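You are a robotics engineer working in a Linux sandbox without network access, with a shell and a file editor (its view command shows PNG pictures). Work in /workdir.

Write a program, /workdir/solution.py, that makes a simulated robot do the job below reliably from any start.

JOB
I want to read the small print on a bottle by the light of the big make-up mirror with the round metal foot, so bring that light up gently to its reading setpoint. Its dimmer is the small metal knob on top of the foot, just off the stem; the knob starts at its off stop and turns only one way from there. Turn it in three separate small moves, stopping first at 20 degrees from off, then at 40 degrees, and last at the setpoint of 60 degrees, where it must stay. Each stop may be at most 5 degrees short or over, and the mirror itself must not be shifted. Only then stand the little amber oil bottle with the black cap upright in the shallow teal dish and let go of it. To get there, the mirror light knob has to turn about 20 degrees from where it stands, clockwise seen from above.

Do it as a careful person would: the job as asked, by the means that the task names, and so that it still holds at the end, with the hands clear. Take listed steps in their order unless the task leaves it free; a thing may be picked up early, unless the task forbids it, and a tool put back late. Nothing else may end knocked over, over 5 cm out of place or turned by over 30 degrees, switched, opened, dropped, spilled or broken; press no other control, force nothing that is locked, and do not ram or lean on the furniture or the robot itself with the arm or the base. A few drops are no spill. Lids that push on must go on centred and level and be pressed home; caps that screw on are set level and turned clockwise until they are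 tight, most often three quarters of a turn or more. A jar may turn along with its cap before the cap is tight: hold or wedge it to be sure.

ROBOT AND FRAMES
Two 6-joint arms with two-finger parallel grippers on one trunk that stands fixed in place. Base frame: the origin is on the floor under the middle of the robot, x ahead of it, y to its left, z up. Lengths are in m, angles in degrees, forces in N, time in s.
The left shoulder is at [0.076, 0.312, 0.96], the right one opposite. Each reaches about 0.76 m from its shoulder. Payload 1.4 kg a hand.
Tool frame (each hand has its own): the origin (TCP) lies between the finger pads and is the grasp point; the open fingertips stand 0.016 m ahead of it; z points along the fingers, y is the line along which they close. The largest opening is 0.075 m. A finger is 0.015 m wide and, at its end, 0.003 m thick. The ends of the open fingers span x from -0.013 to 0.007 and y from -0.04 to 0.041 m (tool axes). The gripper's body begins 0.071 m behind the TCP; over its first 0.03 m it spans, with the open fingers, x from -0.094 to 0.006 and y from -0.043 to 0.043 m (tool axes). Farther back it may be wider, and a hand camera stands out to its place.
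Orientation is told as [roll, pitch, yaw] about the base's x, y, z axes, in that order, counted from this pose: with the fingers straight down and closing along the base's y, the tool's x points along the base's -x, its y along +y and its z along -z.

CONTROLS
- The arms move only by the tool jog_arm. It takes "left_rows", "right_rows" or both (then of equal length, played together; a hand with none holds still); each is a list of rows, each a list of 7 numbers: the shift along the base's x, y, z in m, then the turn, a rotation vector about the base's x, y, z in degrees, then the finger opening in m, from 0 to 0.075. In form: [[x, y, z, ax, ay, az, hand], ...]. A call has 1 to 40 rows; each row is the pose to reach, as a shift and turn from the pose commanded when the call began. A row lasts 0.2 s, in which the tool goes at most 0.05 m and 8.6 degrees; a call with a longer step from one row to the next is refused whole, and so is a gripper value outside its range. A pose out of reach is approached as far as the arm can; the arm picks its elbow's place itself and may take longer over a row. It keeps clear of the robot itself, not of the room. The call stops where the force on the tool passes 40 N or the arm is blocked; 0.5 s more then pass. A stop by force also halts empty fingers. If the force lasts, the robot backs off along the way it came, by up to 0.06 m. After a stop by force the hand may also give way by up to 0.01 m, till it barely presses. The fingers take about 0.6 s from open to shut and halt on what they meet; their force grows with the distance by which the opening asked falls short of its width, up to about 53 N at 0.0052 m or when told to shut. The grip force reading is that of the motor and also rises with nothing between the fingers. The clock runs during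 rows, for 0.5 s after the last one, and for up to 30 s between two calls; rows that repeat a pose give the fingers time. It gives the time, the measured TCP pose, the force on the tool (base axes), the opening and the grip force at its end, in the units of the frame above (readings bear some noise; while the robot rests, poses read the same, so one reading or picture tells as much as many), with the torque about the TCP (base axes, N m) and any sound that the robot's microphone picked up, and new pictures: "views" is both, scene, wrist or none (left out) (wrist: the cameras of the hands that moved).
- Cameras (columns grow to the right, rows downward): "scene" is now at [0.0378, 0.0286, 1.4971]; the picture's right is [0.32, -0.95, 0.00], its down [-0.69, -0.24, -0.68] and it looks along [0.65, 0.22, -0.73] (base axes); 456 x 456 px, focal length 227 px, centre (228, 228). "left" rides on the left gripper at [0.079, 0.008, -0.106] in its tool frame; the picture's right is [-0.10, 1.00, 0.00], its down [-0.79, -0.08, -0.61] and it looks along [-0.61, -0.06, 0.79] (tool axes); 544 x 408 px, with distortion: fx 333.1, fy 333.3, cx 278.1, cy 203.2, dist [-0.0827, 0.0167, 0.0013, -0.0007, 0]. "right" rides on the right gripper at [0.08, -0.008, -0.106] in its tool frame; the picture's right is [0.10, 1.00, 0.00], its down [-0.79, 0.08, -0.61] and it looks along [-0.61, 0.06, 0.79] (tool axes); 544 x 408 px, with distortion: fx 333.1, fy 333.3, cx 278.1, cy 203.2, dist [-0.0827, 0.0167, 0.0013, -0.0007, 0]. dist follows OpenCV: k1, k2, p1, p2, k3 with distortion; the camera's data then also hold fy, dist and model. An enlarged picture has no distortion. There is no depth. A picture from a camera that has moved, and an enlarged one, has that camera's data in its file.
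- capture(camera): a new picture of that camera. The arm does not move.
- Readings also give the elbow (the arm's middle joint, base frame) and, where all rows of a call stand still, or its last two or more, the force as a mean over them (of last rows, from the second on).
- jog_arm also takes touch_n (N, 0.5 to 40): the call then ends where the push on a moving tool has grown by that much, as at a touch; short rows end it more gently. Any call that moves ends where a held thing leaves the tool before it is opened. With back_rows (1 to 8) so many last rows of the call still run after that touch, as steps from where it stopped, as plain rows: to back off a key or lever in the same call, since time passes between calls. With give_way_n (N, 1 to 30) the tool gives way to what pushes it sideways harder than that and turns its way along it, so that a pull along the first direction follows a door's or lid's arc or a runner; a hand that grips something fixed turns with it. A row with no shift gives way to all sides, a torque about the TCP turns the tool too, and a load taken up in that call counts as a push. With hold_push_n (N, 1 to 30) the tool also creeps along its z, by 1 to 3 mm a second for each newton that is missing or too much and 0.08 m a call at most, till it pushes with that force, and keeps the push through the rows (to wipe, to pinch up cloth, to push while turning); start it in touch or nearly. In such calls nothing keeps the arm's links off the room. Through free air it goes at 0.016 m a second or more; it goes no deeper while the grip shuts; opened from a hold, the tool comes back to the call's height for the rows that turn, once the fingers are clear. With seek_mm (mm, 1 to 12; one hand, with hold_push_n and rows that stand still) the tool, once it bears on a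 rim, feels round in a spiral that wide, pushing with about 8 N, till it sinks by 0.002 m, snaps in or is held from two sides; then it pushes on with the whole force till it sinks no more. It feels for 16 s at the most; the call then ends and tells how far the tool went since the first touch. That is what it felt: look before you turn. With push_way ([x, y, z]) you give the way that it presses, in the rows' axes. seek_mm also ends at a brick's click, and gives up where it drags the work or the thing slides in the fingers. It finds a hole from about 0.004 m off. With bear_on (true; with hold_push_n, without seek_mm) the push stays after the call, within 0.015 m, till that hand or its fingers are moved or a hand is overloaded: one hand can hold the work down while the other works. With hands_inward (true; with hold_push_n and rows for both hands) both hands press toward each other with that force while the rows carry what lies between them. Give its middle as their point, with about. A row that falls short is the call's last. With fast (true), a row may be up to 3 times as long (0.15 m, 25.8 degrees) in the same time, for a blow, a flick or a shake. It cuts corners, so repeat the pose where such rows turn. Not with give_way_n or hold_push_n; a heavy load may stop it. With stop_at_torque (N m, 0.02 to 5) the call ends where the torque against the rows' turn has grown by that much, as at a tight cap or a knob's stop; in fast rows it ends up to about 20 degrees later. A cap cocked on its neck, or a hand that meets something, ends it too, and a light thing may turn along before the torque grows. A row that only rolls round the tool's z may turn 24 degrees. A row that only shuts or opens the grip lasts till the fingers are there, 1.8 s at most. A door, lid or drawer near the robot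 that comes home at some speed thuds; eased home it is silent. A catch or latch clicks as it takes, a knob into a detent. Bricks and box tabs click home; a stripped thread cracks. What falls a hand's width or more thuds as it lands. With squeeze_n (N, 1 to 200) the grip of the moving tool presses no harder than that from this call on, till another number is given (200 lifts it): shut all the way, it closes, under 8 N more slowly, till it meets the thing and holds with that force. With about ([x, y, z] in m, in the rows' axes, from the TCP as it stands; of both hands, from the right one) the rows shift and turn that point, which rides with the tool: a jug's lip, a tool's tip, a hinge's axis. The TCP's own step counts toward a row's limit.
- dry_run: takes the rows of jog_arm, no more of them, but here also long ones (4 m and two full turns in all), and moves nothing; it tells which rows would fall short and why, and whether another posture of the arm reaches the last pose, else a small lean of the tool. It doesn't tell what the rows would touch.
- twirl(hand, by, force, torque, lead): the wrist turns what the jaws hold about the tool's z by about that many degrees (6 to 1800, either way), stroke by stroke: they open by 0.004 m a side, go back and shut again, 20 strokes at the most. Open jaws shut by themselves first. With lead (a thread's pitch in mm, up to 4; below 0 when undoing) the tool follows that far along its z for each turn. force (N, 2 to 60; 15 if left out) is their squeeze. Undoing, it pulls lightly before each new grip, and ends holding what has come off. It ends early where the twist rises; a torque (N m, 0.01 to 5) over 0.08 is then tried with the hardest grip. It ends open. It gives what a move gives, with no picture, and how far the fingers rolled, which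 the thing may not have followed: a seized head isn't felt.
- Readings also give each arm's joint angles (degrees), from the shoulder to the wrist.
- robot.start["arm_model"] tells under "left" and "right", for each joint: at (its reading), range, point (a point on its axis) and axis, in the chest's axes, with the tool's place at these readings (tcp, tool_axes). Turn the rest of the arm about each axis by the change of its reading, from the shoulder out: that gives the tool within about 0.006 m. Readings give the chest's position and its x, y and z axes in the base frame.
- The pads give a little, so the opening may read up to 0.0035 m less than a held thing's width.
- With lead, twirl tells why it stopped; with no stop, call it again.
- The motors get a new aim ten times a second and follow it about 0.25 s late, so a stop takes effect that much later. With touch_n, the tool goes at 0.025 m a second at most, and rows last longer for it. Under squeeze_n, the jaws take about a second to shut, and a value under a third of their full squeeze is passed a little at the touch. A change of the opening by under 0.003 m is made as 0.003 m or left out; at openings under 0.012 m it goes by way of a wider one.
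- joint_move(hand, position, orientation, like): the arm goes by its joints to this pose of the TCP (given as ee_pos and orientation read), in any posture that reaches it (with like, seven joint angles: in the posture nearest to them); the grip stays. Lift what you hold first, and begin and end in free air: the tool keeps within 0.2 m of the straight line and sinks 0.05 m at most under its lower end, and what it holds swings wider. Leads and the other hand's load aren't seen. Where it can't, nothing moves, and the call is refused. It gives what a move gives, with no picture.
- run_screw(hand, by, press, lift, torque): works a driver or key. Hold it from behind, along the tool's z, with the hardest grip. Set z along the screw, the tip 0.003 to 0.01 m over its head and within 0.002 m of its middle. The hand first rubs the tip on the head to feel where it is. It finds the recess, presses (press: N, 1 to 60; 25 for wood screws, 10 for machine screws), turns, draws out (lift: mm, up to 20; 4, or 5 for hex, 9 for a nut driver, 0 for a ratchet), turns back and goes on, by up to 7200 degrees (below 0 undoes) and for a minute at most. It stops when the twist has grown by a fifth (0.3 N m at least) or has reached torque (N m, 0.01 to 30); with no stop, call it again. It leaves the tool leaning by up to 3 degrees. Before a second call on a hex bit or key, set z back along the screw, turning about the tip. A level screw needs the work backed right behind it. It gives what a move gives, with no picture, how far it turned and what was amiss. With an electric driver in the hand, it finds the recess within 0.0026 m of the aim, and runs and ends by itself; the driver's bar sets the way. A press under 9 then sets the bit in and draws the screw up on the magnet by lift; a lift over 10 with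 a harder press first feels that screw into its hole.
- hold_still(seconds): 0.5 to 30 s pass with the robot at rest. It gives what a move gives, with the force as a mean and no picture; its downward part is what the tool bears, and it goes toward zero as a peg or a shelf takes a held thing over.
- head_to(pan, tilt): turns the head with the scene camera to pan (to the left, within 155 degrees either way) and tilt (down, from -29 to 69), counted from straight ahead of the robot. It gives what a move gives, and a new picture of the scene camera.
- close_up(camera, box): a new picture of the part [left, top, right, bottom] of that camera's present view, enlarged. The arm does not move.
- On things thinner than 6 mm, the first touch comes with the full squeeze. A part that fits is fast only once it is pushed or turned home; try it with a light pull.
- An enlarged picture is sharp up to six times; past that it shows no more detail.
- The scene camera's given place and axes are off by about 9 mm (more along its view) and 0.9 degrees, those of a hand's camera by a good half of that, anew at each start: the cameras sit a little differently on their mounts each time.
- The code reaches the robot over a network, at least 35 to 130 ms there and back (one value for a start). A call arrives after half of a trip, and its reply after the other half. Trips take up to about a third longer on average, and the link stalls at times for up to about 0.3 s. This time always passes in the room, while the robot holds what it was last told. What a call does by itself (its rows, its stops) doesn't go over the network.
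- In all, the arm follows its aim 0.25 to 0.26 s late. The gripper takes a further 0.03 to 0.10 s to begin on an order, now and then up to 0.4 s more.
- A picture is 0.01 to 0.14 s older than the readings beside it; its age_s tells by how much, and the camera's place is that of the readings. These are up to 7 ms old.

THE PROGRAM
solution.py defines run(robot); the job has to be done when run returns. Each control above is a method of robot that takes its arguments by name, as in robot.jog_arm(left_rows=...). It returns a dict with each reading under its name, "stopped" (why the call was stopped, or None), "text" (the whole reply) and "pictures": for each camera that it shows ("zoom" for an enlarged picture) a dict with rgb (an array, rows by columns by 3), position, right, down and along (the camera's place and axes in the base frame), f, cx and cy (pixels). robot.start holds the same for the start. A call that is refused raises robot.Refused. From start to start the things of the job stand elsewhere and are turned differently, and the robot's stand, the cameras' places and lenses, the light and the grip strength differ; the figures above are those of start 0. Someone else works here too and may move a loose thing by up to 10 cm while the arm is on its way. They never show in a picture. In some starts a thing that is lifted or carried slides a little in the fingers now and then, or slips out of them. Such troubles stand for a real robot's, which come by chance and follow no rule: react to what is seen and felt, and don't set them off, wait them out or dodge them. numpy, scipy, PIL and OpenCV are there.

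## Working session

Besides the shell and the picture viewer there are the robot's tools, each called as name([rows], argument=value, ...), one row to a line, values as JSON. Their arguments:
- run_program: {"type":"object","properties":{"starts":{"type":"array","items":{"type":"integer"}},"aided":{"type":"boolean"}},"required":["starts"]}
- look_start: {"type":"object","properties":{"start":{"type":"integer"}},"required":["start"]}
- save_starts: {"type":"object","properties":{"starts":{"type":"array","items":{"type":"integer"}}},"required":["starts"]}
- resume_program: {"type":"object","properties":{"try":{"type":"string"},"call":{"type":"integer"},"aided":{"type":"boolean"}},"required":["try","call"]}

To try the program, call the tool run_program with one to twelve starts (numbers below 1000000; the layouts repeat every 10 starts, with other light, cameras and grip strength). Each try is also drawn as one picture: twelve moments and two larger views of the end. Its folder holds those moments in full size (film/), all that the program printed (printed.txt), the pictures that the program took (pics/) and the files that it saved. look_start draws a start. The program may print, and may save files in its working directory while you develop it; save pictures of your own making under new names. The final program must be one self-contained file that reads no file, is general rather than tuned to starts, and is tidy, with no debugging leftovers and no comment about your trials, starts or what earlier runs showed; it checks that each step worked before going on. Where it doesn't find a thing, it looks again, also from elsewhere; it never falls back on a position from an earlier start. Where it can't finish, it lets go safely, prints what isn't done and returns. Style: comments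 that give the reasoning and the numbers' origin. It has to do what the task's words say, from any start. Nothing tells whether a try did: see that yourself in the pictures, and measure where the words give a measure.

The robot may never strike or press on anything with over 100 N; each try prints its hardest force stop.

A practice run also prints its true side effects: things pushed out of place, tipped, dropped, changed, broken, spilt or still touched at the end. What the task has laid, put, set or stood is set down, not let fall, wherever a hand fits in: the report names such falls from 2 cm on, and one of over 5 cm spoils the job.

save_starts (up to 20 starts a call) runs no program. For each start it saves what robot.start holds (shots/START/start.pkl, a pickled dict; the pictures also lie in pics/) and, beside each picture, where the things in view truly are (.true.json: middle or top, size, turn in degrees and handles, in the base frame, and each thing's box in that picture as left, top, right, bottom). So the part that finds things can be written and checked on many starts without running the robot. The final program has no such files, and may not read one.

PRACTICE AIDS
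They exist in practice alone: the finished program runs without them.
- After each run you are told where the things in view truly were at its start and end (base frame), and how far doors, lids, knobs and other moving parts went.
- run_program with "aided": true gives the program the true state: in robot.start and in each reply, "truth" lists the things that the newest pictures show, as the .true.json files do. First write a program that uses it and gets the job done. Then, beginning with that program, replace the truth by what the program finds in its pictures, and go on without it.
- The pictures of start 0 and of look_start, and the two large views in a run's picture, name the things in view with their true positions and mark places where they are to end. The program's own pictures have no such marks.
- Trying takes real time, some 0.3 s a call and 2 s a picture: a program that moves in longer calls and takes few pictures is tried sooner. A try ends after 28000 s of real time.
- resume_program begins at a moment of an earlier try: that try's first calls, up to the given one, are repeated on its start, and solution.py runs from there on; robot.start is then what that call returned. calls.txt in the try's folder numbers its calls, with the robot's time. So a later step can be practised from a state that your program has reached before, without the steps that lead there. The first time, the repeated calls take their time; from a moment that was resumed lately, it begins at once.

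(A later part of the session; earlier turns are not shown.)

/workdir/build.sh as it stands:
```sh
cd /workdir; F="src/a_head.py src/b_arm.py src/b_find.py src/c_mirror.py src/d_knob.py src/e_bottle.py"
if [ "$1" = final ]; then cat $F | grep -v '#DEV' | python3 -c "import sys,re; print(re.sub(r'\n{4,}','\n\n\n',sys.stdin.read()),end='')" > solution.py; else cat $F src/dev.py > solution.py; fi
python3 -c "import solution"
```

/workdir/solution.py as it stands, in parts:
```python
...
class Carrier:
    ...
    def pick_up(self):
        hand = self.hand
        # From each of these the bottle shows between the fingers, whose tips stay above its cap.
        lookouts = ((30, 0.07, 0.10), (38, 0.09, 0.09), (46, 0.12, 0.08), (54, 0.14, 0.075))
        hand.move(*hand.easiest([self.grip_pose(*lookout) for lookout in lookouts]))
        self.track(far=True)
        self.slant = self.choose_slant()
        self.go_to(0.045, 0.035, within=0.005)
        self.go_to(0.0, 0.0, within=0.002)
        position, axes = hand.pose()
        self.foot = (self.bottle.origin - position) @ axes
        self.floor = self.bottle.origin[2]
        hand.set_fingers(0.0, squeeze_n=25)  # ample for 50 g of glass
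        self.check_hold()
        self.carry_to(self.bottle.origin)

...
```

run_program(starts=[3000,3001,3002,3003,3004,3005,3006,3007,3008,3009])

```text
start 3000: the program ran to its end; ended at 184 s after 153 calls; force stops 0; side effects: none; picture: runs/016_start3000/film.png
truly, at the start (base frame, m): oil dropper bottle middle [0.381, 0.109, 0.94], turned -83.0 degrees; ring dish middle [0.481, 0.136, 0.909], turned -64.0 degrees; white face cloth middle [0.471, 0.362, 0.907], its own corners [[0.339, 0.254, 0.905], [0.343, 0.258, 0.91], [0.637, 0.327, 0.908], [0.633, 0.33, 0.903]], 50% lying open; main cupboard inner door middle [0.388, -0.246, 0.592], turned to 0.0 degrees (shut 0.0, open 100.0); lid middle [0.381, 0.109, 0.974], turned -83.0 degrees; basin plug middle [0.55, 0.567, 0.751], turned -83.0 degrees; main cupboard outer door middle [0.431, -0.611, 0.592], turned to 0.0 degrees (shut 0.0, open 92.0); corner cupboard inner door middle [0.301, 0.495, 0.592], turned to 0.0 degrees (shut 0.0, open 100.0)
truly, at the end (base frame, m): oil dropper bottle middle [0.49, 0.134, 0.944], turned -73.0 degrees; ring dish middle [0.481, 0.136, 0.909], turned -64.0 degrees; white face cloth middle [0.471, 0.362, 0.907], its own corners [[0.339, 0.254, 0.905], [0.343, 0.258, 0.91], [0.637, 0.327, 0.908], [0.633, 0.33, 0.903]], 50% lying open; lid middle [0.49, 0.134, 0.978], turned -73.0 degrees; main cupboard inner door middle [0.388, -0.246, 0.592], turned to 0.0 degrees (shut 0.0, open 100.0); lighted make-up mirror middle [0.719, 0.38, 1.096], turned -89.0 degrees; power flosser middle [0.753, 0.522, 1.036], turned -71.0 degrees; basin plug middle [0.55, 0.567, 0.751], turned -83.0 degrees; lighted mirror head middle [0.719, 0.38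, 1.282], turned to 29.6 degrees (shut -10.0, open 32.0); top vanity drawer middle [0.515, 0.145, 0.771], slid to 0.0 (shut 0.0, open 0.38); flosser base middle [0.753, 0.522, 0.912], turned -83.0 degrees; flosser base cord middle [0.814, 0.372, 0.999]; soap pump middle [0.74, 0.648, 1.095], slid to -0.0 (shut 0.0, open 0.012); mirror cord middle [0.806, 0.277, 1.041]; hand soap bottle middle [0.742, 0.647, 0.982], turned -63.0 degrees; main cupboard outer door middle [0.431, -0.611, 0.592], turned to 0.0 degrees (shut 0.0, open 92.0)
truly, parts that move: main cupboard inner door turns from 0 (shut) to 100 (open) degrees: 0 at the start, 0 to 0 on the way, 0 at the end; main cupboard outer door turns from 0 (shut) to 92 (open) degrees: 0 at the start, 0 to 0 on the way, 0 at the end; corner cupboard inner door turns from 0 (shut) to 100 (open) degrees: 0 at the start, 0 to 0 on the way, 0 at the end; lighted mirror head turns from -10 (shut) to 32 (open) degrees: 29.6 at the start, 29.6 to 29.6 on the way, 29.6 at the end; top vanity drawer slides from 0 (shut) to 380 (open) mm: 0 at the start, 0 to 0 on the way, 0 at the end; soap pump slides from 0 (shut) to 12 (open) mm: -0 at the start, -0 to -0 on the way, -0 at the end; mirror light knob turns from 0 (shut) to 90 (open) degrees: 0 at the start, 0 to 60.3 on the way, 60.3 at the end; flosser button slides from 0 (shut) to 2 (open) mm: -0 at the start, -0 to -0 on the way, -0 at the end
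The knob has stopped at 20.3 degrees.
The knob has stopped at 40.7 degrees.
The knob has stopped at 60.0 degrees.
The mirror is seen 0 mm from where it stood.
The bottle stands in the dish.

start 3001: the program ran to its end; ended at 213 s after 186 calls; force stops 0; side effects: none; picture: runs/016_start3001/film.png
truly, at the start (base frame, m): oil dropper bottle middle [0.413, 0.151, 0.94], turned -83.0 degrees; ring dish middle [0.572, 0.117, 0.909], turned -147.0 degrees; white face cloth middle [0.503, 0.403, 0.907], its own corners [[0.371, 0.295, 0.905], [0.375, 0.3, 0.91], [0.669, 0.368, 0.908], [0.665, 0.371, 0.903]], 50% lying open; main cupboard inner door middle [0.42, -0.205, 0.592], turned to 0.0 degrees (shut 0.0, open 100.0); lid middle [0.413, 0.151, 0.974], turned -83.0 degrees; main cupboard outer door middle [0.463, -0.57, 0.592], turned to 0.0 degrees (shut 0.0, open 92.0)
truly, at the end (base frame, m): oil dropper bottle middle [0.577, 0.116, 0.944], turned -80.0 degrees; ring dish middle [0.572, 0.117, 0.909], turned -147.0 degrees; white face cloth middle [0.503, 0.403, 0.907], its own corners [[0.371, 0.295, 0.905], [0.375, 0.3, 0.91], [0.669, 0.368, 0.908], [0.665, 0.371, 0.903]], 50% lying open; main cupboard inner door middle [0.42, -0.205, 0.592], turned to 0.0 degrees (shut 0.0, open 100.0); lid middle [0.577, 0.116, 0.978], turned -80.0 degrees; lighted make-up mirror middle [0.751, 0.421, 1.096], turned -89.0 degrees; top vanity drawer middle [0.547, 0.186, 0.771], slid to 0.0 (shut 0.0, open 0.38); lighted mirror head middle [0.751, 0.421, 1.282], turned to 29.6 degrees (shut -10.0, open 32.0); basin plug middle [0.582, 0.609, 0.751], turned -83.0 degrees; power flosser middle [0.785, 0.563, 1.036], turned -71.0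 degrees; main cupboard outer door middle [0.463, -0.57, 0.592], turned to 0.0 degrees (shut 0.0, open 92.0); mirror cord middle [0.838, 0.318, 1.041]; flosser base middle [0.785, 0.563, 0.912], turned -83.0 degrees; flosser base cord middle [0.846, 0.413, 0.999]
truly, parts that move: main cupboard inner door turns from 0 (shut) to 100 (open) degrees: 0 at the start, 0 to 0 on the way, 0 at the end; main cupboard outer door turns from 0 (shut) to 92 (open) degrees: 0 at the start, 0 to 0 on the way, 0 at the end; top vanity drawer slides from 0 (shut) to 380 (open) mm: 0 at the start, 0 to 0 on the way, 0 at the end; lighted mirror head turns from -10 (shut) to 32 (open) degrees: 29.6 at the start, 29.6 to 29.6 on the way, 29.6 at the end; mirror light knob turns from 0 (shut) to 90 (open) degrees: 0 at the start, 0 to 60.9 on the way, 60.9 at the end; flosser button slides from 0 (shut) to 2 (open) mm: -0 at the start, -0 to -0 on the way, -0 at the end; soap pump slides from 0 (shut) to 12 (open) mm: -0 at the start, -0 to -0 on the way, -0 at the end; second vanity drawer slides from 0 (shut) to 380 (open) mm: 0 at the start, 0 to 0 on the way, 0 at the end
The knob has stopped at 20.8 degrees.
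The knob has stopped at 41.0 degrees.
The knob has stopped at 60.8 degrees.
The mirror is seen 0 mm from where it stood.
The bottle stands in the dish.

start 3002: the program ran to its end; ended at 198 s after 162 calls; force stops 0; side effects: none; picture: runs/016_start3002/film.png
truly, at the start (base frame, m): oil dropper bottle middle [0.596, 0.085, 0.94], turned -51.0 degrees; ring dish middle [0.689, 0.241, 0.909], turned -62.0 degrees; white face cloth middle [0.538, 0.347, 0.907], its own corners [[0.484, 0.185, 0.905], [0.485, 0.191, 0.91], [0.696, 0.405, 0.908], [0.692, 0.405, 0.903]], 50% lying open; corner cupboard inner door middle [0.323, 0.368, 0.592], turned to 0.0 degrees (shut 0.0, open 100.0); lid middle [0.596, 0.085, 0.974], turned -51.0 degrees; basin plug middle [0.495, 0.562, 0.751], turned -51.0 degrees; top vanity drawer middle [0.691, 0.186, 0.771], slid to 0.0 (shut 0.0, open 0.38)
truly, at the end (base frame, m): oil dropper bottle middle [0.695, 0.241, 0.944], turned -34.0 degrees; ring dish middle [0.689, 0.241, 0.909], turned -62.0 degrees; white face cloth middle [0.538, 0.347, 0.907], its own corners [[0.484, 0.185, 0.905], [0.485, 0.191, 0.91], [0.696, 0.405, 0.908], [0.692, 0.405, 0.903]], 50% lying open; lid middle [0.695, 0.241, 0.978], turned -34.0 degrees; basin plug middle [0.495, 0.562, 0.751], turned -51.0 degrees; lighted make-up mirror middle [0.738, 0.494, 1.096], turned -56.0 degrees; toothpaste tube middle [0.581, 0.678, 0.912], turned 127.0 degrees; power flosser middle [0.691, 0.632, 1.036], turned -39.0 degrees; hand soap bottle middle [0.615, 0.733, 0.982], turned -31.0 degrees; lighted mirror head middle [0.738, 0.494, 1.282], turned to 29.6 degrees (shut -10.0, open 32.0)
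truly, parts that move: corner cupboard inner door turns from 0 (shut) to 100 (open) degrees: 0 at the start, 0 to 0 on the way, 0 at the end; top vanity drawer slides from 0 (shut) to 380 (open) mm: 0 at the start, 0 to 0 on the way, 0 at the end; soap pump slides from 0 (shut) to 12 (open) mm: -0 at the start, -0 to -0 on the way, -0 at the end; corner tap lever turns from 0 (shut) to 24 (open) degrees: -0 at the start, -0 to -0 on the way, -0 at the end; lighted mirror head turns from -10 (shut) to 32 (open) degrees: 29.6 at the start, 29.6 to 29.6 on the way, 29.6 at the end; mirror light knob turns from 0 (shut) to 90 (open) degrees: 0 at the start, 0 to 60.9 on the way, 60.8 at the end; flosser button slides from 0 (shut) to 2 (open) mm: -0 at the start, -0 to -0 on the way, -0 at the end; second vanity drawer slides from 0 (shut) to 380 (open) mm: 0 at the start, 0 to 0 on the way, 0 at the end
The knob has stopped at 19.5 degrees.
The knob has stopped at 40.3 degrees.
The knob has stopped at 60.3 degrees.
The mirror is seen 1 mm from where it stood.
The bottle stands in the dish.

start 3003: the program ran to its end; ended at 203 s after 166 calls; force stops 0; side effects: none; picture: runs/016_start3003/film.png
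truly, at the start (base frame, m): oil dropper bottle middle [0.375, 0.135, 0.94], turned -89.0 degrees; ring dish middle [0.521, 0.14, 0.909], turned 23.0 degrees; white face cloth middle [0.489, 0.378, 0.907], its own corners [[0.348, 0.283, 0.905], [0.352, 0.287, 0.91], [0.651, 0.327, 0.908], [0.647, 0.33, 0.903]], 50% lying open; basin plug middle [0.61, -0.538, 0.751], turned -89.0 degrees; main tap lever middle [0.776, -0.391, 1.01], turned to -0.0 degrees (shut 0.0, open 24.0); bandage box middle [0.646, -0.03, 0.951], turned -89.0 degrees; tall pad jar middle [0.807, -0.296, 0.985], turned -89.0 degrees; wrapped bandage middle [0.651, -0.028, 0.944], its own corners [[0.609, -0.014, 0.902], [0.609, -0.044, 0.902], [0.681, -0.043, 0.996], [0.68, -0.013, 0.996]], 68% lying open; swab jar middle [0.799, -0.201, 0.955], turned -89.0 degrees; main cupboard inner door middle [0.347, -0.219, 0.592], turned to 0.0 degrees (shut 0.0, open 100.0); swab jar lid middle [0.799, -0.201, 1.026], turned -89.0 degrees; lid middle [0.375, 0.135, 0.974], turned -89.0 degrees; tall pad jar lid middle [0.807, -0.296, 1.081], turned -89.0 degrees; white stand mirror middle [0.777, -0.065, 1.054], turned -83.0 degrees; main cupboard outer door middle [0.355, -0.587, 0.592], turned to 0.0 degrees (shut 0.0, open 92.0)
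truly, at the end (base frame, m): oil dropper bottle middle [0.528, 0.138, 0.944], turned -81.0 degrees; ring dish middle [0.521, 0.14, 0.909], turned 23.0 degrees; white face cloth middle [0.489, 0.378, 0.907], its own corners [[0.348, 0.283, 0.905], [0.352, 0.287, 0.91], [0.651, 0.327, 0.908], [0.647, 0.33, 0.903]], 50% lying open; basin plug middle [0.61, -0.538, 0.751], turned -89.0 degrees; lid middle [0.528, 0.138, 0.978], turned -81.0 degrees; main tap lever middle [0.776, -0.391, 1.01], turned to -0.0 degrees (shut 0.0, open 24.0); bandage box middle [0.646, -0.03, 0.951], turned -89.0 degrees; tall pad jar middle [0.807, -0.296, 0.985], turned -89.0 degrees; wrapped bandage middle [0.651, -0.028, 0.944], its own corners [[0.609, -0.014, 0.902], [0.609, -0.044, 0.902], [0.681, -0.043, 0.996], [0.68, -0.013, 0.996]], 68% lying open; swab jar middle [0.799, -0.201, 0.955], turned -89.0 degrees; main cupboard inner door middle [0.347, -0.219, 0.592], turned to 0.0 degrees (shut 0.0, open 100.0); swab jar lid middle [0.799, -0.201, 1.026], turned -89.0 degrees; lighted make-up mirror middle [0.737, 0.371, 1.096], turned -94.0 degrees; tall pad jar lid middle [0.807, -0.296, 1.081], turned -89.0 degrees; white stand mirror middle [0.777, -0.065, 1.054], turned -83.0 degrees; top vanity drawer middle [0.512, 0.157, 0.771], slid to 0.0 (shut 0.0, open 0.38)
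truly, parts that move: main tap lever turns from 0 (shut) to 24 (open) degrees: -0 at the start, -0 to -0 on the way, -0 at the end; main cupboard inner door turns from 0 (shut) to 100 (open) degrees: 0 at the start, 0 to 0 on the way, 0 at the end; main cupboard outer door turns from 0 (shut) to 92 (open) degrees: 0 at the start, 0 to 0 on the way, 0 at the end; top vanity drawer slides from 0 (shut) to 380 (open) mm: 0 at the start, 0 to 0 on the way, 0 at the end; mirror light knob turns from 0 (shut) to 90 (open) degrees: 0 at the start, 0 to 60.4 on the way, 60.4 at the end; flosser button slides from 0 (shut) to 2 (open) mm: -0 at the start, -0 to -0 on the way, -0 at the end; lighted mirror head turns from -10 (shut) to 32 (open) degrees: 29.6 at the start, 29.6 to 29.6 on the way, 29.6 at the end; soap pump slides from 0 (shut) to 12 (open) mm: -0 at the start, -0 to -0 on the way, -0 at the end
The knob has stopped at 20.2 degrees.
The knob has stopped at 41.5 degrees.
The knob has stopped at 60.2 degrees.
The mirror is seen 0 mm from where it stood.
The bottle stands in the dish.

start 3004: the program ran to its end; ended at 228 s after 192 calls; force stops 0; side effects: none; picture: runs/016_start3004/film.png
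truly, at the start (base frame, m): oil dropper bottle middle [0.375, 0.093, 0.94], turned -87.0 degrees; ring dish middle [0.527, 0.062, 0.909], turned 21.0 degrees; bandage box middle [0.652, -0.061, 0.951], turned -87.0 degrees; wrapped bandage middle [0.657, -0.06, 0.944], its own corners [[0.614, -0.047, 0.902], [0.616, -0.077, 0.902], [0.687, -0.073, 0.996], [0.686, -0.043, 0.996]], 68% lying open; white face cloth middle [0.479, 0.34, 0.907], its own corners [[0.342, 0.239, 0.905], [0.346, 0.244, 0.91], [0.643, 0.295, 0.908], [0.639, 0.298, 0.903]], 50% lying open; main cupboard inner door middle [0.361, -0.263, 0.592], turned to 0.0 degrees (shut 0.0, open 100.0); swab jar middle [0.811, -0.226, 0.955], turned -87.0 degrees; tall pad jar middle [0.824, -0.321, 0.985], turned -87.0 degrees; basin plug middle [0.636, -0.571, 0.751], turned -87.0 degrees; main tap lever middle [0.796, -0.417, 1.01], turned to -0.0 degrees (shut 0.0, open 24.0); swab jar lid middle [0.811, -0.226, 1.026], turned -87.0 degrees; white stand mirror middle [0.784, -0.091, 1.054], turned -81.0 degrees; tall pad jar lid middle [0.824, -0.321, 1.081], turned -87.0 degrees; lid middle [0.375, 0.093, 0.974], turned -87.0 degrees; top vanity drawer middle [0.511, 0.12, 0.771], slid to 0.0 (shut 0.0, open 0.38); basin plug middle [0.57, 0.54, 0.751], turned -87.0 degrees
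truly, at the end (base frame, m): oil dropper bottle middle [0.535, 0.056, 0.944], turned -79.0 degrees; ring dish middle [0.527, 0.062, 0.909], turned 21.0 degrees; white face cloth middle [0.479, 0.34, 0.907], its own corners [[0.342, 0.239, 0.905], [0.346, 0.244, 0.91], [0.643, 0.295, 0.908], [0.639, 0.298, 0.903]], 50% lying open; bandage box middle [0.652, -0.061, 0.951], turned -87.0 degrees; wrapped bandage middle [0.657, -0.06, 0.944], its own corners [[0.614, -0.047, 0.902], [0.616, -0.077, 0.902], [0.687, -0.073, 0.996], [0.686, -0.043, 0.996]], 68% lying open; wrapped bandage middle [0.663, -0.061, 0.949], its own corners [[0.625, -0.049, 0.902], [0.627, -0.079, 0.902], [0.69, -0.075, 1.004], [0.688, -0.045, 1.004]], 60% lying open; wrapped bandage middle [0.669, -0.059, 0.954], its own corners [[0.637, -0.046, 0.902], [0.639, -0.076, 0.902], [0.692, -0.073, 1.01], [0.69, -0.043, 1.01]], 49% lying open; wrapped bandage middle [0.676, -0.059, 0.958], its own corners [[0.652, -0.045, 0.902], [0.654, -0.075, 0.902], [0.694, -0.073, 1.017], [0.692, -0.043, 1.017]], 42% lying open; main cupboard inner door middle [0.361, -0.263, 0.592], turned to 0.0 degrees (shut 0.0, open 100.0); swab jar middle [0.811, -0.226, 0.955], turned -87.0 degrees; tall pad jar middle [0.824, -0.321, 0.985], turned -87.0 degrees; basin plug middle [0.636, -0.571, 0.751], turned -87.0 degrees; main tap lever middle [0.796, -0.417, 1.01], turned to -0.0 degrees (shut 0.0, open 24.0); lighted make-up mirror middle [0.728, 0.343, 1.096], turned -92.0 degrees; swab jar lid middle [0.811, -0.226, 1.026], turned -87.0 degrees; white stand mirror middle [0.784, -0.091, 1.054], turned -81.0 degrees
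truly, parts that move: main cupboard inner door turns from 0 (shut) to 100 (open) degrees: 0 at the start, 0 to 0 on the way, 0 at the end; main tap lever turns from 0 (shut) to 24 (open) degrees: -0 at the start, -0 to -0 on the way, -0 at the end; top vanity drawer slides from 0 (shut) to 380 (open) mm: 0 at the start, 0 to 0 on the way, 0 at the end; mirror light knob turns from 0 (shut) to 90 (open) degrees: 0 at the start, 0 to 61.4 on the way, 61.4 at the end; flosser button slides from 0 (shut) to 2 (open) mm: -0 at the start, -0 to -0 on the way, -0 at the end; lighted mirror head turns from -10 (shut) to 32 (open) degrees: 29.6 at the start, 29.6 to 29.6 on the way, 29.6 at the end; soap pump slides from 0 (shut) to 12 (open) mm: -0 at the start, -0 to -0 on the way, -0 at the end; second vanity drawer slides from 0 (shut) to 380 (open) mm: 0 at the start, 0 to 0 on the way, 0 at the end
The knob has stopped at 20.1 degrees.
The knob has stopped at 40.7 degrees.
The knob has stopped at 61.0 degrees.
The mirror is seen 1 mm from where it stood.
Starting over with the bottle: the arm was stopped (stopped in row 6 (left hand): the held thing left the tool; the commanded pose is now the measured one).
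The bottle stands in the dish.

start 3005: the program ran to its end; ended at 230 s after 191 calls; force stops 0; side effects: none; picture: runs/016_start3005/film.png
truly, at the start (base frame, m): oil dropper bottle middle [0.385, 0.105, 0.94], turned -83.0 degrees; ring dish middle [0.523, 0.08, 0.909], turned 64.0 degrees; white face cloth middle [0.476, 0.358, 0.907], its own corners [[0.344, 0.249, 0.905], [0.348, 0.254, 0.91], [0.641, 0.323, 0.908], [0.637, 0.325, 0.903]], 50% lying open; main cupboard inner door middle [0.392, -0.251, 0.592], turned to 0.0 degrees (shut 0.0, open 100.0); lid middle [0.385, 0.105, 0.974], turned -83.0 degrees; basin plug middle [0.555, 0.563, 0.751], turned -83.0 degrees; main cupboard outer door middle [0.435, -0.616, 0.592], turned to 0.0 degrees (shut 0.0, open 92.0); corner cupboard inner door middle [0.305, 0.49, 0.592], turned to 0.0 degrees (shut 0.0, open 100.0)
truly, at the end (base frame, m): oil dropper bottle middle [0.53, 0.078, 0.944], turned -74.0 degrees; ring dish middle [0.523, 0.08, 0.909], turned 64.0 degrees; white face cloth middle [0.476, 0.358, 0.907], its own corners [[0.344, 0.249, 0.905], [0.348, 0.254, 0.91], [0.641, 0.323, 0.908], [0.637, 0.325, 0.903]], 50% lying open; main cupboard inner door middle [0.392, -0.251, 0.592], turned to 0.0 degrees (shut 0.0, open 100.0); lighted make-up mirror middle [0.723, 0.375, 1.096], turned -89.0 degrees; lid middle [0.53, 0.078, 0.978], turned -74.0 degrees; power flosser middle [0.758, 0.517, 1.036], turned -71.0 degrees; lighted mirror head middle [0.723, 0.375, 1.282], turned to 29.6 degrees (shut -10.0, open 32.0); basin plug middle [0.555, 0.563, 0.751], turned -83.0 degrees; top vanity drawer middle [0.519, 0.14, 0.771], slid to 0.0 (shut 0.0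, open 0.38); flosser base middle [0.758, 0.517, 0.912], turned -83.0 degrees; flosser base cord middle [0.818, 0.367, 0.999]; mirror cord middle [0.811, 0.273, 1.041]; soap pump middle [0.745, 0.643, 1.095], slid to -0.0 (shut 0.0, open 0.012); hand soap bottle middle [0.747, 0.643, 0.982], turned -63.0 degrees; main cupboard outer door middle [0.435, -0.616, 0.592], turned to 0.0 degrees (shut 0.0, open 92.0)
truly, parts that move: main cupboard inner door turns from 0 (shut) to 100 (open) degrees: 0 at the start, 0 to 0 on the way, 0 at the end; main cupboard outer door turns from 0 (shut) to 92 (open) degrees: 0 at the start, 0 to 0 on the way, 0 at the end; corner cupboard inner door turns from 0 (shut) to 100 (open) degrees: 0 at the start, 0 to 0 on the way, 0 at the end; lighted mirror head turns from -10 (shut) to 32 (open) degrees: 29.6 at the start, 29.6 to 29.6 on the way, 29.6 at the end; top vanity drawer slides from 0 (shut) to 380 (open) mm: 0 at the start, 0 to 0 on the way, 0 at the end; soap pump slides from 0 (shut) to 12 (open) mm: -0 at the start, -0 to -0 on the way, -0 at the end; mirror light knob turns from 0 (shut) to 90 (open) degrees: 0 at the start, 0 to 60.3 on the way, 60.3 at the end; flosser button slides from 0 (shut) to 2 (open) mm: -0 at the start, -0 to -0 on the way, -0 at the end
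The knob has stopped at 20.0 degrees.
The knob has stopped at 40.5 degrees.
The knob has stopped at 60.4 degrees.
The mirror is seen 4 mm from where it stood.
Starting over with the bottle: the arm was stopped (stopped in row 5 (left hand): the held thing left the tool; the commanded pose is now the measured one).
The bottle stands in the dish.

start 3006: the program ran to its end; ended at 244 s after 199 calls; force stops 0; side effects: none; picture: runs/016_start3006/film.png
truly, at the start (base frame, m): oil dropper bottle middle [0.408, 0.151, 0.94], turned -84.0 degrees; ring dish middle [0.508, 0.224, 0.909], turned -6.0 degrees; white face cloth middle [0.501, 0.403, 0.907], its own corners [[0.368, 0.296, 0.905], [0.372, 0.301, 0.91], [0.666, 0.366, 0.908], [0.662, 0.369, 0.903]], 50% lying open; main cupboard inner door middle [0.411, -0.204, 0.592], turned to 0.0 degrees (shut 0.0, open 100.0); lid middle [0.408, 0.151, 0.974], turned -84.0 degrees; main cupboard outer door middle [0.45, -0.57, 0.592], turned to 0.0 degrees (shut 0.0, open 92.0)
truly, at the end (base frame, m): oil dropper bottle middle [0.517, 0.222, 0.944], turned -52.0 degrees; ring dish middle [0.508, 0.224, 0.909], turned -6.0 degrees; white face cloth middle [0.501, 0.403, 0.907], its own corners [[0.368, 0.296, 0.905], [0.372, 0.301, 0.91], [0.666, 0.366, 0.908], [0.662, 0.369, 0.903]], 50% lying open; lid middle [0.517, 0.222, 0.978], turned -52.0 degrees; main cupboard inner door middle [0.411, -0.204, 0.592], turned to 0.0 degrees (shut 0.0, open 100.0); lighted make-up mirror middle [0.749, 0.418, 1.096], turned -89.0 degrees; top vanity drawer middle [0.542, 0.185, 0.771], slid to 0.0 (shut 0.0, open 0.38); lighted mirror head middle [0.749, 0.418, 1.282], turned to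 29.6 degrees (shut -10.0, open 32.0); basin plug middle [0.582, 0.607, 0.751], turned -84.0 degrees; power flosser middle [0.785, 0.559, 1.036], turned -72.0 degrees; main cupboard outer door middle [0.45, -0.57, 0.592], turned to 0.0 degrees (shut 0.0, open 92.0); mirror cord middle [0.835, 0.314, 1.041]; flosser base middle [0.785, 0.559, 0.912], turned -84.0 degrees; flosser base cord middle [0.844, 0.409, 0.999]
truly, parts that move: main cupboard inner door turns from 0 (shut) to 100 (open) degrees: 0 at the start, 0 to 0 on the way, 0 at the end; main cupboard outer door turns from 0 (shut) to 92 (open) degrees: 0 at the start, 0 to 0 on the way, 0 at the end; top vanity drawer slides from 0 (shut) to 380 (open) mm: 0 at the start, 0 to 0 on the way, 0 at the end; lighted mirror head turns from -10 (shut) to 32 (open) degrees: 29.6 at the start, 29.6 to 29.6 on the way, 29.6 at the end; mirror light knob turns from 0 (shut) to 90 (open) degrees: 0 at the start, 0 to 60.3 on the way, 60.3 at the end; flosser button slides from 0 (shut) to 2 (open) mm: -0 at the start, -0 to -0 on the way, -0 at the end; soap pump slides from 0 (shut) to 12 (open) mm: -0 at the start, -0 to -0 on the way, -0 at the end; second vanity drawer slides from 0 (shut) to 380 (open) mm: 0 at the start, 0 to 0 on the way, 0 at the end
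The knob has stopped at 21.0 degrees.
The knob has stopped at 40.1 degrees.
The knob has stopped at 60.0 degrees.
The mirror is seen 0 mm from where it stood.
Starting over with the bottle: the arm was stopped (stopped in row 7 (left hand): the held thing left the tool; the commanded pose is now the measured one).
The bottle stands in the dish.

start 3007: the program ran to its end; ended at 219 s after 183 calls; force stops 0; side effects: none; picture: runs/016_start3007/film.png
truly, at the start (base frame, m): oil dropper bottle middle [0.377, 0.072, 0.94], turned -89.0 degrees; ring dish middle [0.488, 0.139, 0.909], turned -44.0 degrees; bandage box middle [0.649, -0.092, 0.951], turned -89.0 degrees; wrapped bandage middle [0.654, -0.091, 0.944], its own corners [[0.611, -0.077, 0.902], [0.612, -0.107, 0.902], [0.684, -0.105, 0.996], [0.683, -0.075, 0.996]], 68% lying open; swab jar middle [0.802, -0.263, 0.955], turned -89.0 degrees; white face cloth middle [0.491, 0.315, 0.907], its own corners [[0.35, 0.22, 0.905], [0.354, 0.224, 0.91], [0.653, 0.265, 0.908], [0.649, 0.267, 0.903]], 50% lying open; main cupboard inner door middle [0.35, -0.282, 0.592], turned to 0.0 degrees (shut 0.0, open 100.0); tall pad jar middle [0.811, -0.359, 0.985], turned -89.0 degrees; swab jar lid middle [0.802, -0.263, 1.026], turned -89.0 degrees; white stand mirror middle [0.78, -0.127, 1.054], turned -83.0 degrees; main tap lever middle [0.779, -0.453, 1.01], turned to -0.0 degrees (shut 0.0, open 24.0); basin plug middle [0.613, -0.601, 0.751], turned -89.0 degrees; tall pad jar lid middle [0.811, -0.359, 1.081], turned -89.0 degrees; lid middle [0.377, 0.072, 0.974], turned -89.0 degrees; top vanity drawer middle [0.514, 0.095, 0.771], slid to 0.0 (shut 0.0, open 0.38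)
truly, at the end (base frame, m): oil dropper bottle middle [0.495, 0.136, 0.944], turned -69.0 degrees; ring dish middle [0.488, 0.139, 0.909], turned -44.0 degrees; white face cloth middle [0.491, 0.315, 0.907], its own corners [[0.35, 0.22, 0.905], [0.354, 0.224, 0.91], [0.653, 0.265, 0.908], [0.649, 0.267, 0.903]], 50% lying open; bandage box middle [0.649, -0.092, 0.951], turned -89.0 degrees; wrapped bandage middle [0.654, -0.091, 0.944], its own corners [[0.611, -0.077, 0.902], [0.612, -0.107, 0.902], [0.684, -0.105, 0.996], [0.683, -0.075, 0.996]], 68% lying open; lid middle [0.495, 0.136, 0.978], turned -69.0 degrees; swab jar middle [0.802, -0.263, 0.955], turned -89.0 degrees; main cupboard inner door middle [0.35, -0.282, 0.592], turned to 0.0 degrees (shut 0.0, open 100.0); tall pad jar middle [0.811, -0.359, 0.985], turned -89.0 degrees; swab jar lid middle [0.802, -0.263, 1.026], turned -89.0 degrees; white stand mirror middle [0.78, -0.127, 1.054], turned -83.0 degrees; main tap lever middle [0.779, -0.453, 1.01], turned to -0.0 degrees (shut 0.0, open 24.0); basin plug middle [0.613, -0.601, 0.751], turned -89.0 degrees; lighted make-up mirror middle [0.739, 0.309, 1.096], turned -94.0 degrees; tall pad jar lid middle [0.811, -0.359, 1.081], turned -89.0 degrees; basin plug middle [0.589, 0.512, 0.751], turned -89.0 degrees
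truly, parts that move: main cupboard inner door turns from 0 (shut) to 100 (open) degrees: 0 at the start, 0 to 0 on the way, 0 at the end; main tap lever turns from 0 (shut) to 24 (open) degrees: -0 at the start, -0 to -0 on the way, -0 at the end; top vanity drawer slides from 0 (shut) to 380 (open) mm: 0 at the start, 0 to 0 on the way, 0 at the end; mirror light knob turns from 0 (shut) to 90 (open) degrees: 0 at the start, 0 to 60.2 on the way, 60.2 at the end; flosser button slides from 0 (shut) to 2 (open) mm: -0 at the start, -0 to -0 on the way, -0 at the end; lighted mirror head turns from -10 (shut) to 32 (open) degrees: 29.6 at the start, 29.6 to 29.6 on the way, 29.6 at the end; soap pump slides from 0 (shut) to 12 (open) mm: -0 at the start, -0 to -0 on the way, -0 at the end; second vanity drawer slides from 0 (shut) to 380 (open) mm: 0 at the start, 0 to 0 on the way, 0 at the end
The knob has stopped at 19.3 degrees.
The knob has stopped at 40.8 degrees.
The knob has stopped at 60.4 degrees.
The mirror is seen 0 mm from where it stood.
Starting over with the bottle: the arm was stopped (stopped in row 7 (left hand): the held thing left the tool; the commanded pose is now the measured one).
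The bottle stands in the dish.

start 3008: the program ran to its end; ended at 201 s after 163 calls; force stops 0; side effects: none; picture: runs/016_start3008/film.png
truly, at the start (base frame, m): oil dropper bottle middle [0.399, 0.058, 0.94], turned -97.0 degrees; ring dish middle [0.521, 0.013, 0.909], turned -128.0 degrees; white face cloth middle [0.545, 0.283, 0.907], its own corners [[0.392, 0.209, 0.905], [0.397, 0.212, 0.91], [0.698, 0.21, 0.908], [0.695, 0.213, 0.903]], 50% lying open; lid middle [0.399, 0.058, 0.974], turned -97.0 degrees; bandage box middle [0.644, -0.142, 0.951], turned -97.0 degrees; main cupboard inner door middle [0.322, -0.289, 0.592], turned to 0.0 degrees (shut 0.0, open 100.0); wrapped bandage middle [0.65, -0.142, 0.944], its own corners [[0.609, -0.122, 0.902], [0.606, -0.152, 0.902], [0.677, -0.16, 0.996], [0.68, -0.131, 0.996]], 68% lying open; corner cupboard inner door middle [0.411, 0.452, 0.592], turned to 0.0 degrees (shut 0.0, open 100.0); top vanity drawer middle [0.537, 0.061, 0.771], slid to 0.0 (shut 0.0, open 0.38); swab jar middle [0.771, -0.333, 0.955], turned -97.0 degrees; white stand mirror middle [0.769, -0.196, 1.054], turned -91.0 degrees; basin plug middle [0.537, -0.641, 0.751], turned -97.0 degrees; swab jar lid middle [0.771, -0.333, 1.026], turned -97.0 degrees; tall pad jar middle [0.767, -0.429, 0.985], turned -97.0 degrees; main tap lever middle [0.722, -0.518, 1.01], turned to -0.0 degrees (shut 0.0, open 24.0); tall pad jar lid middle [0.767, -0.429, 1.081], turned -97.0 degrees
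truly, at the end (base frame, m): oil dropper bottle middle [0.525, 0.012, 0.944], turned -94.0 degrees; ring dish middle [0.521, 0.013, 0.909], turned -128.0 degrees; white face cloth middle [0.545, 0.283, 0.907], its own corners [[0.392, 0.209, 0.905], [0.397, 0.212, 0.91], [0.698, 0.21, 0.908], [0.695, 0.213, 0.903]], 50% lying open; bandage box middle [0.644, -0.142, 0.951], turned -97.0 degrees; main cupboard inner door middle [0.322, -0.289, 0.592], turned to 0.0 degrees (shut 0.0, open 100.0); wrapped bandage middle [0.65, -0.142, 0.944], its own corners [[0.609, -0.122, 0.902], [0.606, -0.152, 0.902], [0.677, -0.16, 0.996], [0.68, -0.131, 0.996]], 68% lying open; lid middle [0.525, 0.012, 0.978], turned -94.0 degrees; swab jar middle [0.771, -0.333, 0.955], turned -97.0 degrees; white stand mirror middle [0.769, -0.196, 1.054], turned -91.0 degrees; basin plug middle [0.537, -0.641, 0.751], turned -97.0 degrees; swab jar lid middle [0.771, -0.333, 1.026], turned -97.0 degrees; tall pad jar middle [0.767, -0.429, 0.985], turned -97.0 degrees; top vanity drawer middle [0.537, 0.061, 0.771], slid to 0.0 (shut 0.0, open 0.38); main tap lever middle [0.722, -0.518, 1.01], turned to -0.0 degrees (shut 0.0, open 24.0); basin plug middle [0.67, 0.464, 0.751], turned -97.0 degrees; lighted make-up mirror middle [0.79, 0.242, 1.096], turned -102.0 degrees
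truly, parts that move: main cupboard inner door turns from 0 (shut) to 100 (open) degrees: 0 at the start, 0 to 0 on the way, 0 at the end; corner cupboard inner door turns from 0 (shut) to 100 (open) degrees: 0 at the start, 0 to 0 on the way, 0 at the end; top vanity drawer slides from 0 (shut) to 380 (open) mm: 0 at the start, 0 to 0 on the way, 0 at the end; main tap lever turns from 0 (shut) to 24 (open) degrees: -0 at the start, -0 to -0 on the way, -0 at the end; mirror light knob turns from 0 (shut) to 90 (open) degrees: 0 at the start, 0 to 61 on the way, 61 at the end; flosser button slides from 0 (shut) to 2 (open) mm: -0 at the start, -0 to -0 on the way, -0 at the end; lighted mirror head turns from -10 (shut) to 32 (open) degrees: 29.6 at the start, 29.6 to 29.6 on the way, 29.6 at the end; soap pump slides from 0 (shut) to 12 (open) mm: -0 at the start, -0 to -0 on the way, -0 at the end
The knob has stopped at 20.3 degrees.
The knob has stopped at 40.8 degrees.
The knob has stopped at 60.8 degrees.
The mirror is seen 0 mm from where it stood.
The bottle stands in the dish.

start 3009: the program ran to its end; ended at 191 s after 161 calls; force stops 0; side effects: none; picture: runs/016_start3009/film.png
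truly, at the start (base frame, m): oil dropper bottle middle [0.39, 0.053, 0.94], turned -90.0 degrees; ring dish middle [0.568, 0.061, 0.909], turned 177.0 degrees; bandage box middle [0.657, -0.118, 0.951], turned -90.0 degrees; wrapped bandage middle [0.663, -0.117, 0.944], its own corners [[0.62, -0.102, 0.902], [0.62, -0.132, 0.902], [0.692, -0.132, 0.996], [0.692, -0.102, 0.996]], 68% lying open; swab jar middle [0.806, -0.293, 0.955], turned -90.0 degrees; main cupboard inner door middle [0.354, -0.301, 0.592], turned to 0.0 degrees (shut 0.0, open 100.0); white stand mirror middle [0.787, -0.157, 1.054], turned -84.0 degrees; swab jar lid middle [0.806, -0.293, 1.026], turned -90.0 degrees; tall pad jar middle [0.813, -0.389, 0.985], turned -90.0 degrees; white face cloth middle [0.51, 0.293, 0.907], its own corners [[0.366, 0.201, 0.905], [0.37, 0.205, 0.91], [0.67, 0.238, 0.908], [0.666, 0.241, 0.903]], 50% lying open; main tap lever middle [0.779, -0.482, 1.01], turned to -0.0 degrees (shut 0.0, open 24.0); lid middle [0.39, 0.053, 0.974], turned -90.0 degrees; tall pad jar lid middle [0.813, -0.389, 1.081], turned -90.0 degrees; top vanity drawer middle [0.527, 0.072, 0.771], slid to 0.0 (shut 0.0, open 0.38); white mirror head middle [0.787, -0.157, 1.197], turned to 17.1 degrees (shut -15.0, open 35.0)
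truly, at the end (base frame, m): oil dropper bottle middle [0.576, 0.056, 0.944], turned -73.0 degrees; ring dish middle [0.568, 0.061, 0.909], turned 177.0 degrees; white face cloth middle [0.51, 0.293, 0.907], its own corners [[0.366, 0.201, 0.905], [0.37, 0.205, 0.91], [0.67, 0.238, 0.908], [0.666, 0.241, 0.903]], 50% lying open; bandage box middle [0.657, -0.118, 0.951], turned -90.0 degrees; wrapped bandage middle [0.663, -0.117, 0.944], its own corners [[0.62, -0.102, 0.902], [0.62, -0.132, 0.902], [0.692, -0.132, 0.996], [0.692, -0.102, 0.996]], 68% lying open; swab jar middle [0.806, -0.293, 0.955], turned -90.0 degrees; main cupboard inner door middle [0.354, -0.301, 0.592], turned to 0.0 degrees (shut 0.0, open 100.0); white stand mirror middle [0.787, -0.157, 1.054], turned -84.0 degrees; swab jar lid middle [0.806, -0.293, 1.026], turned -90.0 degrees; tall pad jar middle [0.813, -0.389, 0.985], turned -90.0 degrees; main tap lever middle [0.779, -0.482, 1.01], turned to -0.0 degrees (shut 0.0, open 24.0); lid middle [0.576, 0.056, 0.978], turned -73.0 degrees; tall pad jar lid middle [0.813, -0.389, 1.081], turned -90.0 degrees; top vanity drawer middle [0.527, 0.072, 0.771], slid to 0.0 (shut 0.0, open 0.38); basin plug middle [0.613, 0.487, 0.751], turned -90.0 degrees; lighted make-up mirror middle [0.758, 0.281, 1.096], turned -96.0 degrees
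truly, parts that move: main cupboard inner door turns from 0 (shut) to 100 (open) degrees: 0 at the start, 0 to 0 on the way, 0 at the end; main tap lever turns from 0 (shut) to 24 (open) degrees: -0 at the start, -0 to -0 on the way, -0 at the end; top vanity drawer slides from 0 (shut) to 380 (open) mm: 0 at the start, 0 to 0 on the way, 0 at the end; white mirror head turns from -15 (shut) to 35 (open) degrees: 17.1 at the start, 17.1 to 17.1 on the way, 17.1 at the end; mirror light knob turns from 0 (shut) to 90 (open) degrees: 0 at the start, 0 to 61.2 on the way, 61.2 at the end; flosser button slides from 0 (shut) to 2 (open) mm: -0 at the start, -0 to -0 on the way, -0 at the end; lighted mirror head turns from -10 (shut) to 32 (open) degrees: 29.6 at the start, 29.6 to 29.6 on the way, 29.6 at the end; soap pump slides from 0 (shut) to 12 (open) mm: -0 at the start, -0 to -0 on the way, -0 at the end
The knob has stopped at 20.2 degrees.
The knob has stopped at 41.0 degrees.
The knob has stopped at 60.9 degrees.
The mirror is seen 0 mm from where it stood.
The bottle stands in the dish.
```

```bash
cd /workdir && cp solution.py final_v16.py && sed -i 's/^SKIP_KNOB, FAULT, SLIP = .*/SKIP_KNOB, FAULT, SLIP = 1, 0, []/' src/dev.py && sh build.sh && sed -i 's/squeeze_n=25)/squeeze_n=200)/' solution.py && grep -n "squeeze_n" solution.py
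```

```text
942:        hand.set_fingers(0.0, squeeze_n=200)  # a lighter grip slips on the ridges
1108:        hand.set_fingers(0.0, squeeze_n=200)  # ample for 50 g of glass
```

run_program(starts=[3005,3006])

```text
start 3005: the program ran to its end; ended at 110 s after 78 calls; force stops 0; side effects: none; picture: runs/017_start3005/film.png
truly, at the start (base frame, m): oil dropper bottle middle [0.385, 0.105, 0.94], turned -83.0 degrees; ring dish middle [0.523, 0.08, 0.909], turned 64.0 degrees; white face cloth middle [0.476, 0.358, 0.907], its own corners [[0.344, 0.249, 0.905], [0.348, 0.254, 0.91], [0.641, 0.323, 0.908], [0.637, 0.325, 0.903]], 50% lying open; main cupboard inner door middle [0.392, -0.251, 0.592], turned to 0.0 degrees (shut 0.0, open 100.0); lid middle [0.385, 0.105, 0.974], turned -83.0 degrees; basin plug middle [0.555, 0.563, 0.751], turned -83.0 degrees; main cupboard outer door middle [0.435, -0.616, 0.592], turned to 0.0 degrees (shut 0.0, open 92.0); corner cupboard inner door middle [0.305, 0.49, 0.592], turned to 0.0 degrees (shut 0.0, open 100.0)
truly, at the end (base frame, m): oil dropper bottle middle [0.53, 0.077, 0.944], turned -70.0 degrees; ring dish middle [0.523, 0.08, 0.909], turned 64.0 degrees; white face cloth middle [0.476, 0.358, 0.907], its own corners [[0.344, 0.249, 0.905], [0.348, 0.254, 0.91], [0.641, 0.323, 0.908], [0.637, 0.325, 0.903]], 50% lying open; main cupboard inner door middle [0.392, -0.251, 0.592], turned to 0.0 degrees (shut 0.0, open 100.0); lighted make-up mirror middle [0.723, 0.375, 1.096], turned -89.0 degrees; lid middle [0.53, 0.077, 0.978], turned -70.0 degrees; power flosser middle [0.758, 0.517, 1.036], turned -71.0 degrees; basin plug middle [0.555, 0.563, 0.751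], turned -83.0 degrees; lighted mirror head middle [0.723, 0.375, 1.282], turned to 29.6 degrees (shut -10.0, open 32.0); top vanity drawer middle [0.519, 0.14, 0.771], slid to 0.0 (shut 0.0, open 0.38); flosser base middle [0.758, 0.517, 0.912], turned -83.0 degrees; soap pump middle [0.745, 0.643, 1.095], slid to -0.0 (shut 0.0, open 0.012); flosser base cord middle [0.818, 0.367, 0.999]; hand soap bottle middle [0.747, 0.643, 0.982], turned -63.0 degrees; mirror cord middle [0.811, 0.273, 1.041]; main cupboard outer door middle [0.435, -0.616, 0.592], turned to 0.0 degrees (shut 0.0, open 92.0)
truly, parts that move: main cupboard inner door turns from 0 (shut) to 100 (open) degrees: 0 at the start, 0 to 0 on the way, 0 at the end; main cupboard outer door turns from 0 (shut) to 92 (open) degrees: 0 at the start, 0 to 0 on the way, 0 at the end; corner cupboard inner door turns from 0 (shut) to 100 (open) degrees: 0 at the start, 0 to 0 on the way, 0 at the end; lighted mirror head turns from -10 (shut) to 32 (open) degrees: 29.6 at the start, 29.6 to 29.6 on the way, 29.6 at the end; top vanity drawer slides from 0 (shut) to 380 (open) mm: 0 at the start, 0 to 0 on the way, 0 at the end; soap pump slides from 0 (shut) to 12 (open) mm: -0 at the start, -0 to -0 on the way, -0 at the end; mirror light knob turns from 0 (shut) to 90 (open) degrees: 0 at the start, 0 to 0 on the way, 0 at the end; flosser button slides from 0 (shut) to 2 (open) mm: -0 at the start, -0 to -0 on the way, -0 at the end
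Starting over with the bottle: the bottle is not in the fingers.
The bottle stands in the dish.

start 3006: the program ran to its end; ended at 154 s after 106 calls; force stops 0; side effects: none; picture: runs/017_start3006/film.png
truly, at the start (base frame, m): oil dropper bottle middle [0.408, 0.151, 0.94], turned -84.0 degrees; ring dish middle [0.508, 0.224, 0.909], turned -6.0 degrees; white face cloth middle [0.501, 0.403, 0.907], its own corners [[0.368, 0.296, 0.905], [0.372, 0.301, 0.91], [0.666, 0.366, 0.908], [0.662, 0.369, 0.903]], 50% lying open; main cupboard inner door middle [0.411, -0.204, 0.592], turned to 0.0 degrees (shut 0.0, open 100.0); lid middle [0.408, 0.151, 0.974], turned -84.0 degrees; main cupboard outer door middle [0.45, -0.57, 0.592], turned to 0.0 degrees (shut 0.0, open 92.0)
truly, at the end (base frame, m): oil dropper bottle middle [0.519, 0.222, 0.944], turned -86.0 degrees; ring dish middle [0.508, 0.224, 0.909], turned -6.0 degrees; white face cloth middle [0.501, 0.403, 0.907], its own corners [[0.368, 0.296, 0.905], [0.372, 0.301, 0.91], [0.666, 0.366, 0.908], [0.662, 0.369, 0.903]], 50% lying open; lid middle [0.519, 0.222, 0.978], turned -86.0 degrees; main cupboard inner door middle [0.411, -0.204, 0.592], turned to 0.0 degrees (shut 0.0, open 100.0); lighted make-up mirror middle [0.749, 0.418, 1.096], turned -89.0 degrees; top vanity drawer middle [0.542, 0.185, 0.771], slid to 0.0 (shut 0.0, open 0.38); lighted mirror head middle [0.749, 0.418, 1.282], turned to 29.6 degrees (shut -10.0, open 32.0); basin plug middle [0.582, 0.607, 0.751], turned -84.0 degrees; power flosser middle [0.785, 0.559, 1.036], turned -72.0 degrees; main cupboard outer door middle [0.45, -0.57, 0.592], turned to 0.0 degrees (shut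 0.0, open 92.0); mirror cord middle [0.835, 0.314, 1.041]; flosser base middle [0.785, 0.559, 0.912], turned -84.0 degrees; flosser base cord middle [0.844, 0.409, 0.999]
truly, parts that move: main cupboard inner door turns from 0 (shut) to 100 (open) degrees: 0 at the start, 0 to 0 on the way, 0 at the end; main cupboard outer door turns from 0 (shut) to 92 (open) degrees: 0 at the start, 0 to 0 on the way, 0 at the end; top vanity drawer slides from 0 (shut) to 380 (open) mm: 0 at the start, 0 to 0 on the way, 0 at the end; lighted mirror head turns from -10 (shut) to 32 (open) degrees: 29.6 at the start, 29.6 to 29.6 on the way, 29.6 at the end; mirror light knob turns from 0 (shut) to 90 (open) degrees: 0 at the start, 0 to 0 on the way, 0 at the end; flosser button slides from 0 (shut) to 2 (open) mm: -0 at the start, -0 to -0 on the way, -0 at the end; second vanity drawer slides from 0 (shut) to 380 (open) mm: 0 at the start, 0 to 0 on the way, 0 at the end
Starting over with the bottle: the bottle is not in the fingers.
Starting over with the bottle: the bottle is not in the fingers.
The bottle stands in the dish.
```

```bash
cd /workdir && cp final_v16.py solution.py && for s in 3005 3006; do grep -E -A3 ">>|  foot" runs/017_start$s/log.txt | grep -E ">>|foot|down" | cut -c1-140 | head -12; done
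```

```text
      foot [25.4  1.7 27.1] [28.8  0.5 26.5] 0.03
      foot [28.8  0.5 26.5] [28.6  0.4 26.8] 0.03
      foot [28.6  0.4 26.8] [28.4  0.3 26.8] 0.03
      down 2.0 12.0
      down 0.4 9.6
      down -0.6 6.6
      foot [24.2 -0.2 28.8] [24.9 -0.5 28.2] 0.03
      foot [24.9 -0.5 28.2] [24.7 -0.4 28.3] 0.03
      foot [24.7 -0.4 28.3] [24.4 -0.1 28.5] 0.03
      down -2.0 16.0
      down -2.9 12.9
      down -2.8 8.8
```

```bash
cd /workdir && grep -v "down" runs/017_start3006/log.txt | sed -n '/^scene/,$p' | cut -c1-110 | grep -v "bottle s" | head -42; ls runs/017_start3006/fit*|head -30 | tr '\n' ' '
```

```text
scene [0.5023 0.2218 0.9   ] [0.4058 0.1499 0.9   ]
      origin [0.4122 0.1447 0.9042] TRUE None
      settle [ 1.1 -0.1  0.6] [ 2.1 -0.5  0. ]
      origin [0.4109 0.1455 0.9053] TRUE None
      settle [-2.6  0.3 -1.5] [ 1.  -0.4  0. ]
      settle [-0.1  0.  -0.2] [ 2.8 -0.7  1.1]
      origin [0.4082 0.1458 0.9032] TRUE None
      settle [-0.3 -0.  -9.3] [ 2.9 -0.6  0. ]
      settle [ 0.7 -0.  -2.8] [ 3.1 -0.6  6.5]
   dish 1.00
   likely [0.73 0.37 0.33]
   confirm Bottle [0.403 0.15  0.9  ] 0.73
scene [0.502 0.222 0.9  ] [0.403  0.1501 0.9   ]
      origin [0.4077 0.1449 0.9041] TRUE None
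      settle [1.  0.5 2.3] [ 1.  -0.8  0. ]
      origin [0.4079 0.1457 0.9054] TRUE None
      settle [-3.6 -1.7 -1.2] [ 0.  -1.4  0. ]
      settle [-0.9 -0.7 -0.8] [ 2.5 -0.2  0.8]
      origin [0.4057 0.1465 0.9026] TRUE None
      settle [-0.2 -0.3 -8.1] [1.9 0.1 0. ]
      settle [-0.7  0.4 -3.7] [2.  0.3 5.7]
   dish 1.00
   likely [0.74 0.38 0.33]
   confirm Bottle [0.406 0.147 0.9  ] 0.74
scene [0.502 0.222 0.9  ] [0.4059 0.1475 0.9   ]
      origin [0.4104 0.1422 0.904 ] TRUE None
      settle [0.2 1.3 2.2] [0.3 0.1 0. ]
      origin [0.4103 0.1426 0.9052] TRUE None
      settle [-3.1 -0.5 -1. ] [ 0.1 -1.3  0. ]
      settle [-0.7 -0.2 -0.2] [ 2.3 -0.9  0.7]
      origin [0.408  0.143  0.9029] TRUE None
      settle [-0.6 -0.6 -7.7] [ 2.9 -0.5  0. ]
      settle [-0.3 -0.4 -3.2] [ 3.3 -0.1  5.4]
      foot [24.2 -0.2 28.8] [24.9 -0.5 28.2] 0.03
      settle [ 0.  -1.4 -2.4] [ 3.6 -0.5  0. ]
      foot [24.9 -0.5 28.2] [24.7 -0.4 28.3] 0.03
   dish 0.78
   rim 0.63 [0.5068 0.2208 0.9   ]
      dish [0.5078 0.2211 0.9029] [0.5036 0.2163 0.9366]
      settle [ 1.6 -0.4  2. ] [3.5 0.8 0. ]
      foot [24.7 -0.4 28.3] [24.4 -0.1 28.5] 0.03
   dish 0.84
runs/017_start3006/fit00.jpg runs/017_start3006/fit01.jpg runs/017_start3006/fit02.jpg runs/017_start3006/fit03.jpg runs/017_start3006/fit04.jpg runs/017_start3006/fit05.jpg runs/017_start3006/fit06.jpg runs/017_start3006/fit07.jpg runs/017_start3006/fit08.jpg runs/017_start3006/fit09.jpg runs/017_start3006/fit10.jpg runs/017_start3006/fit11.jpg 
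```

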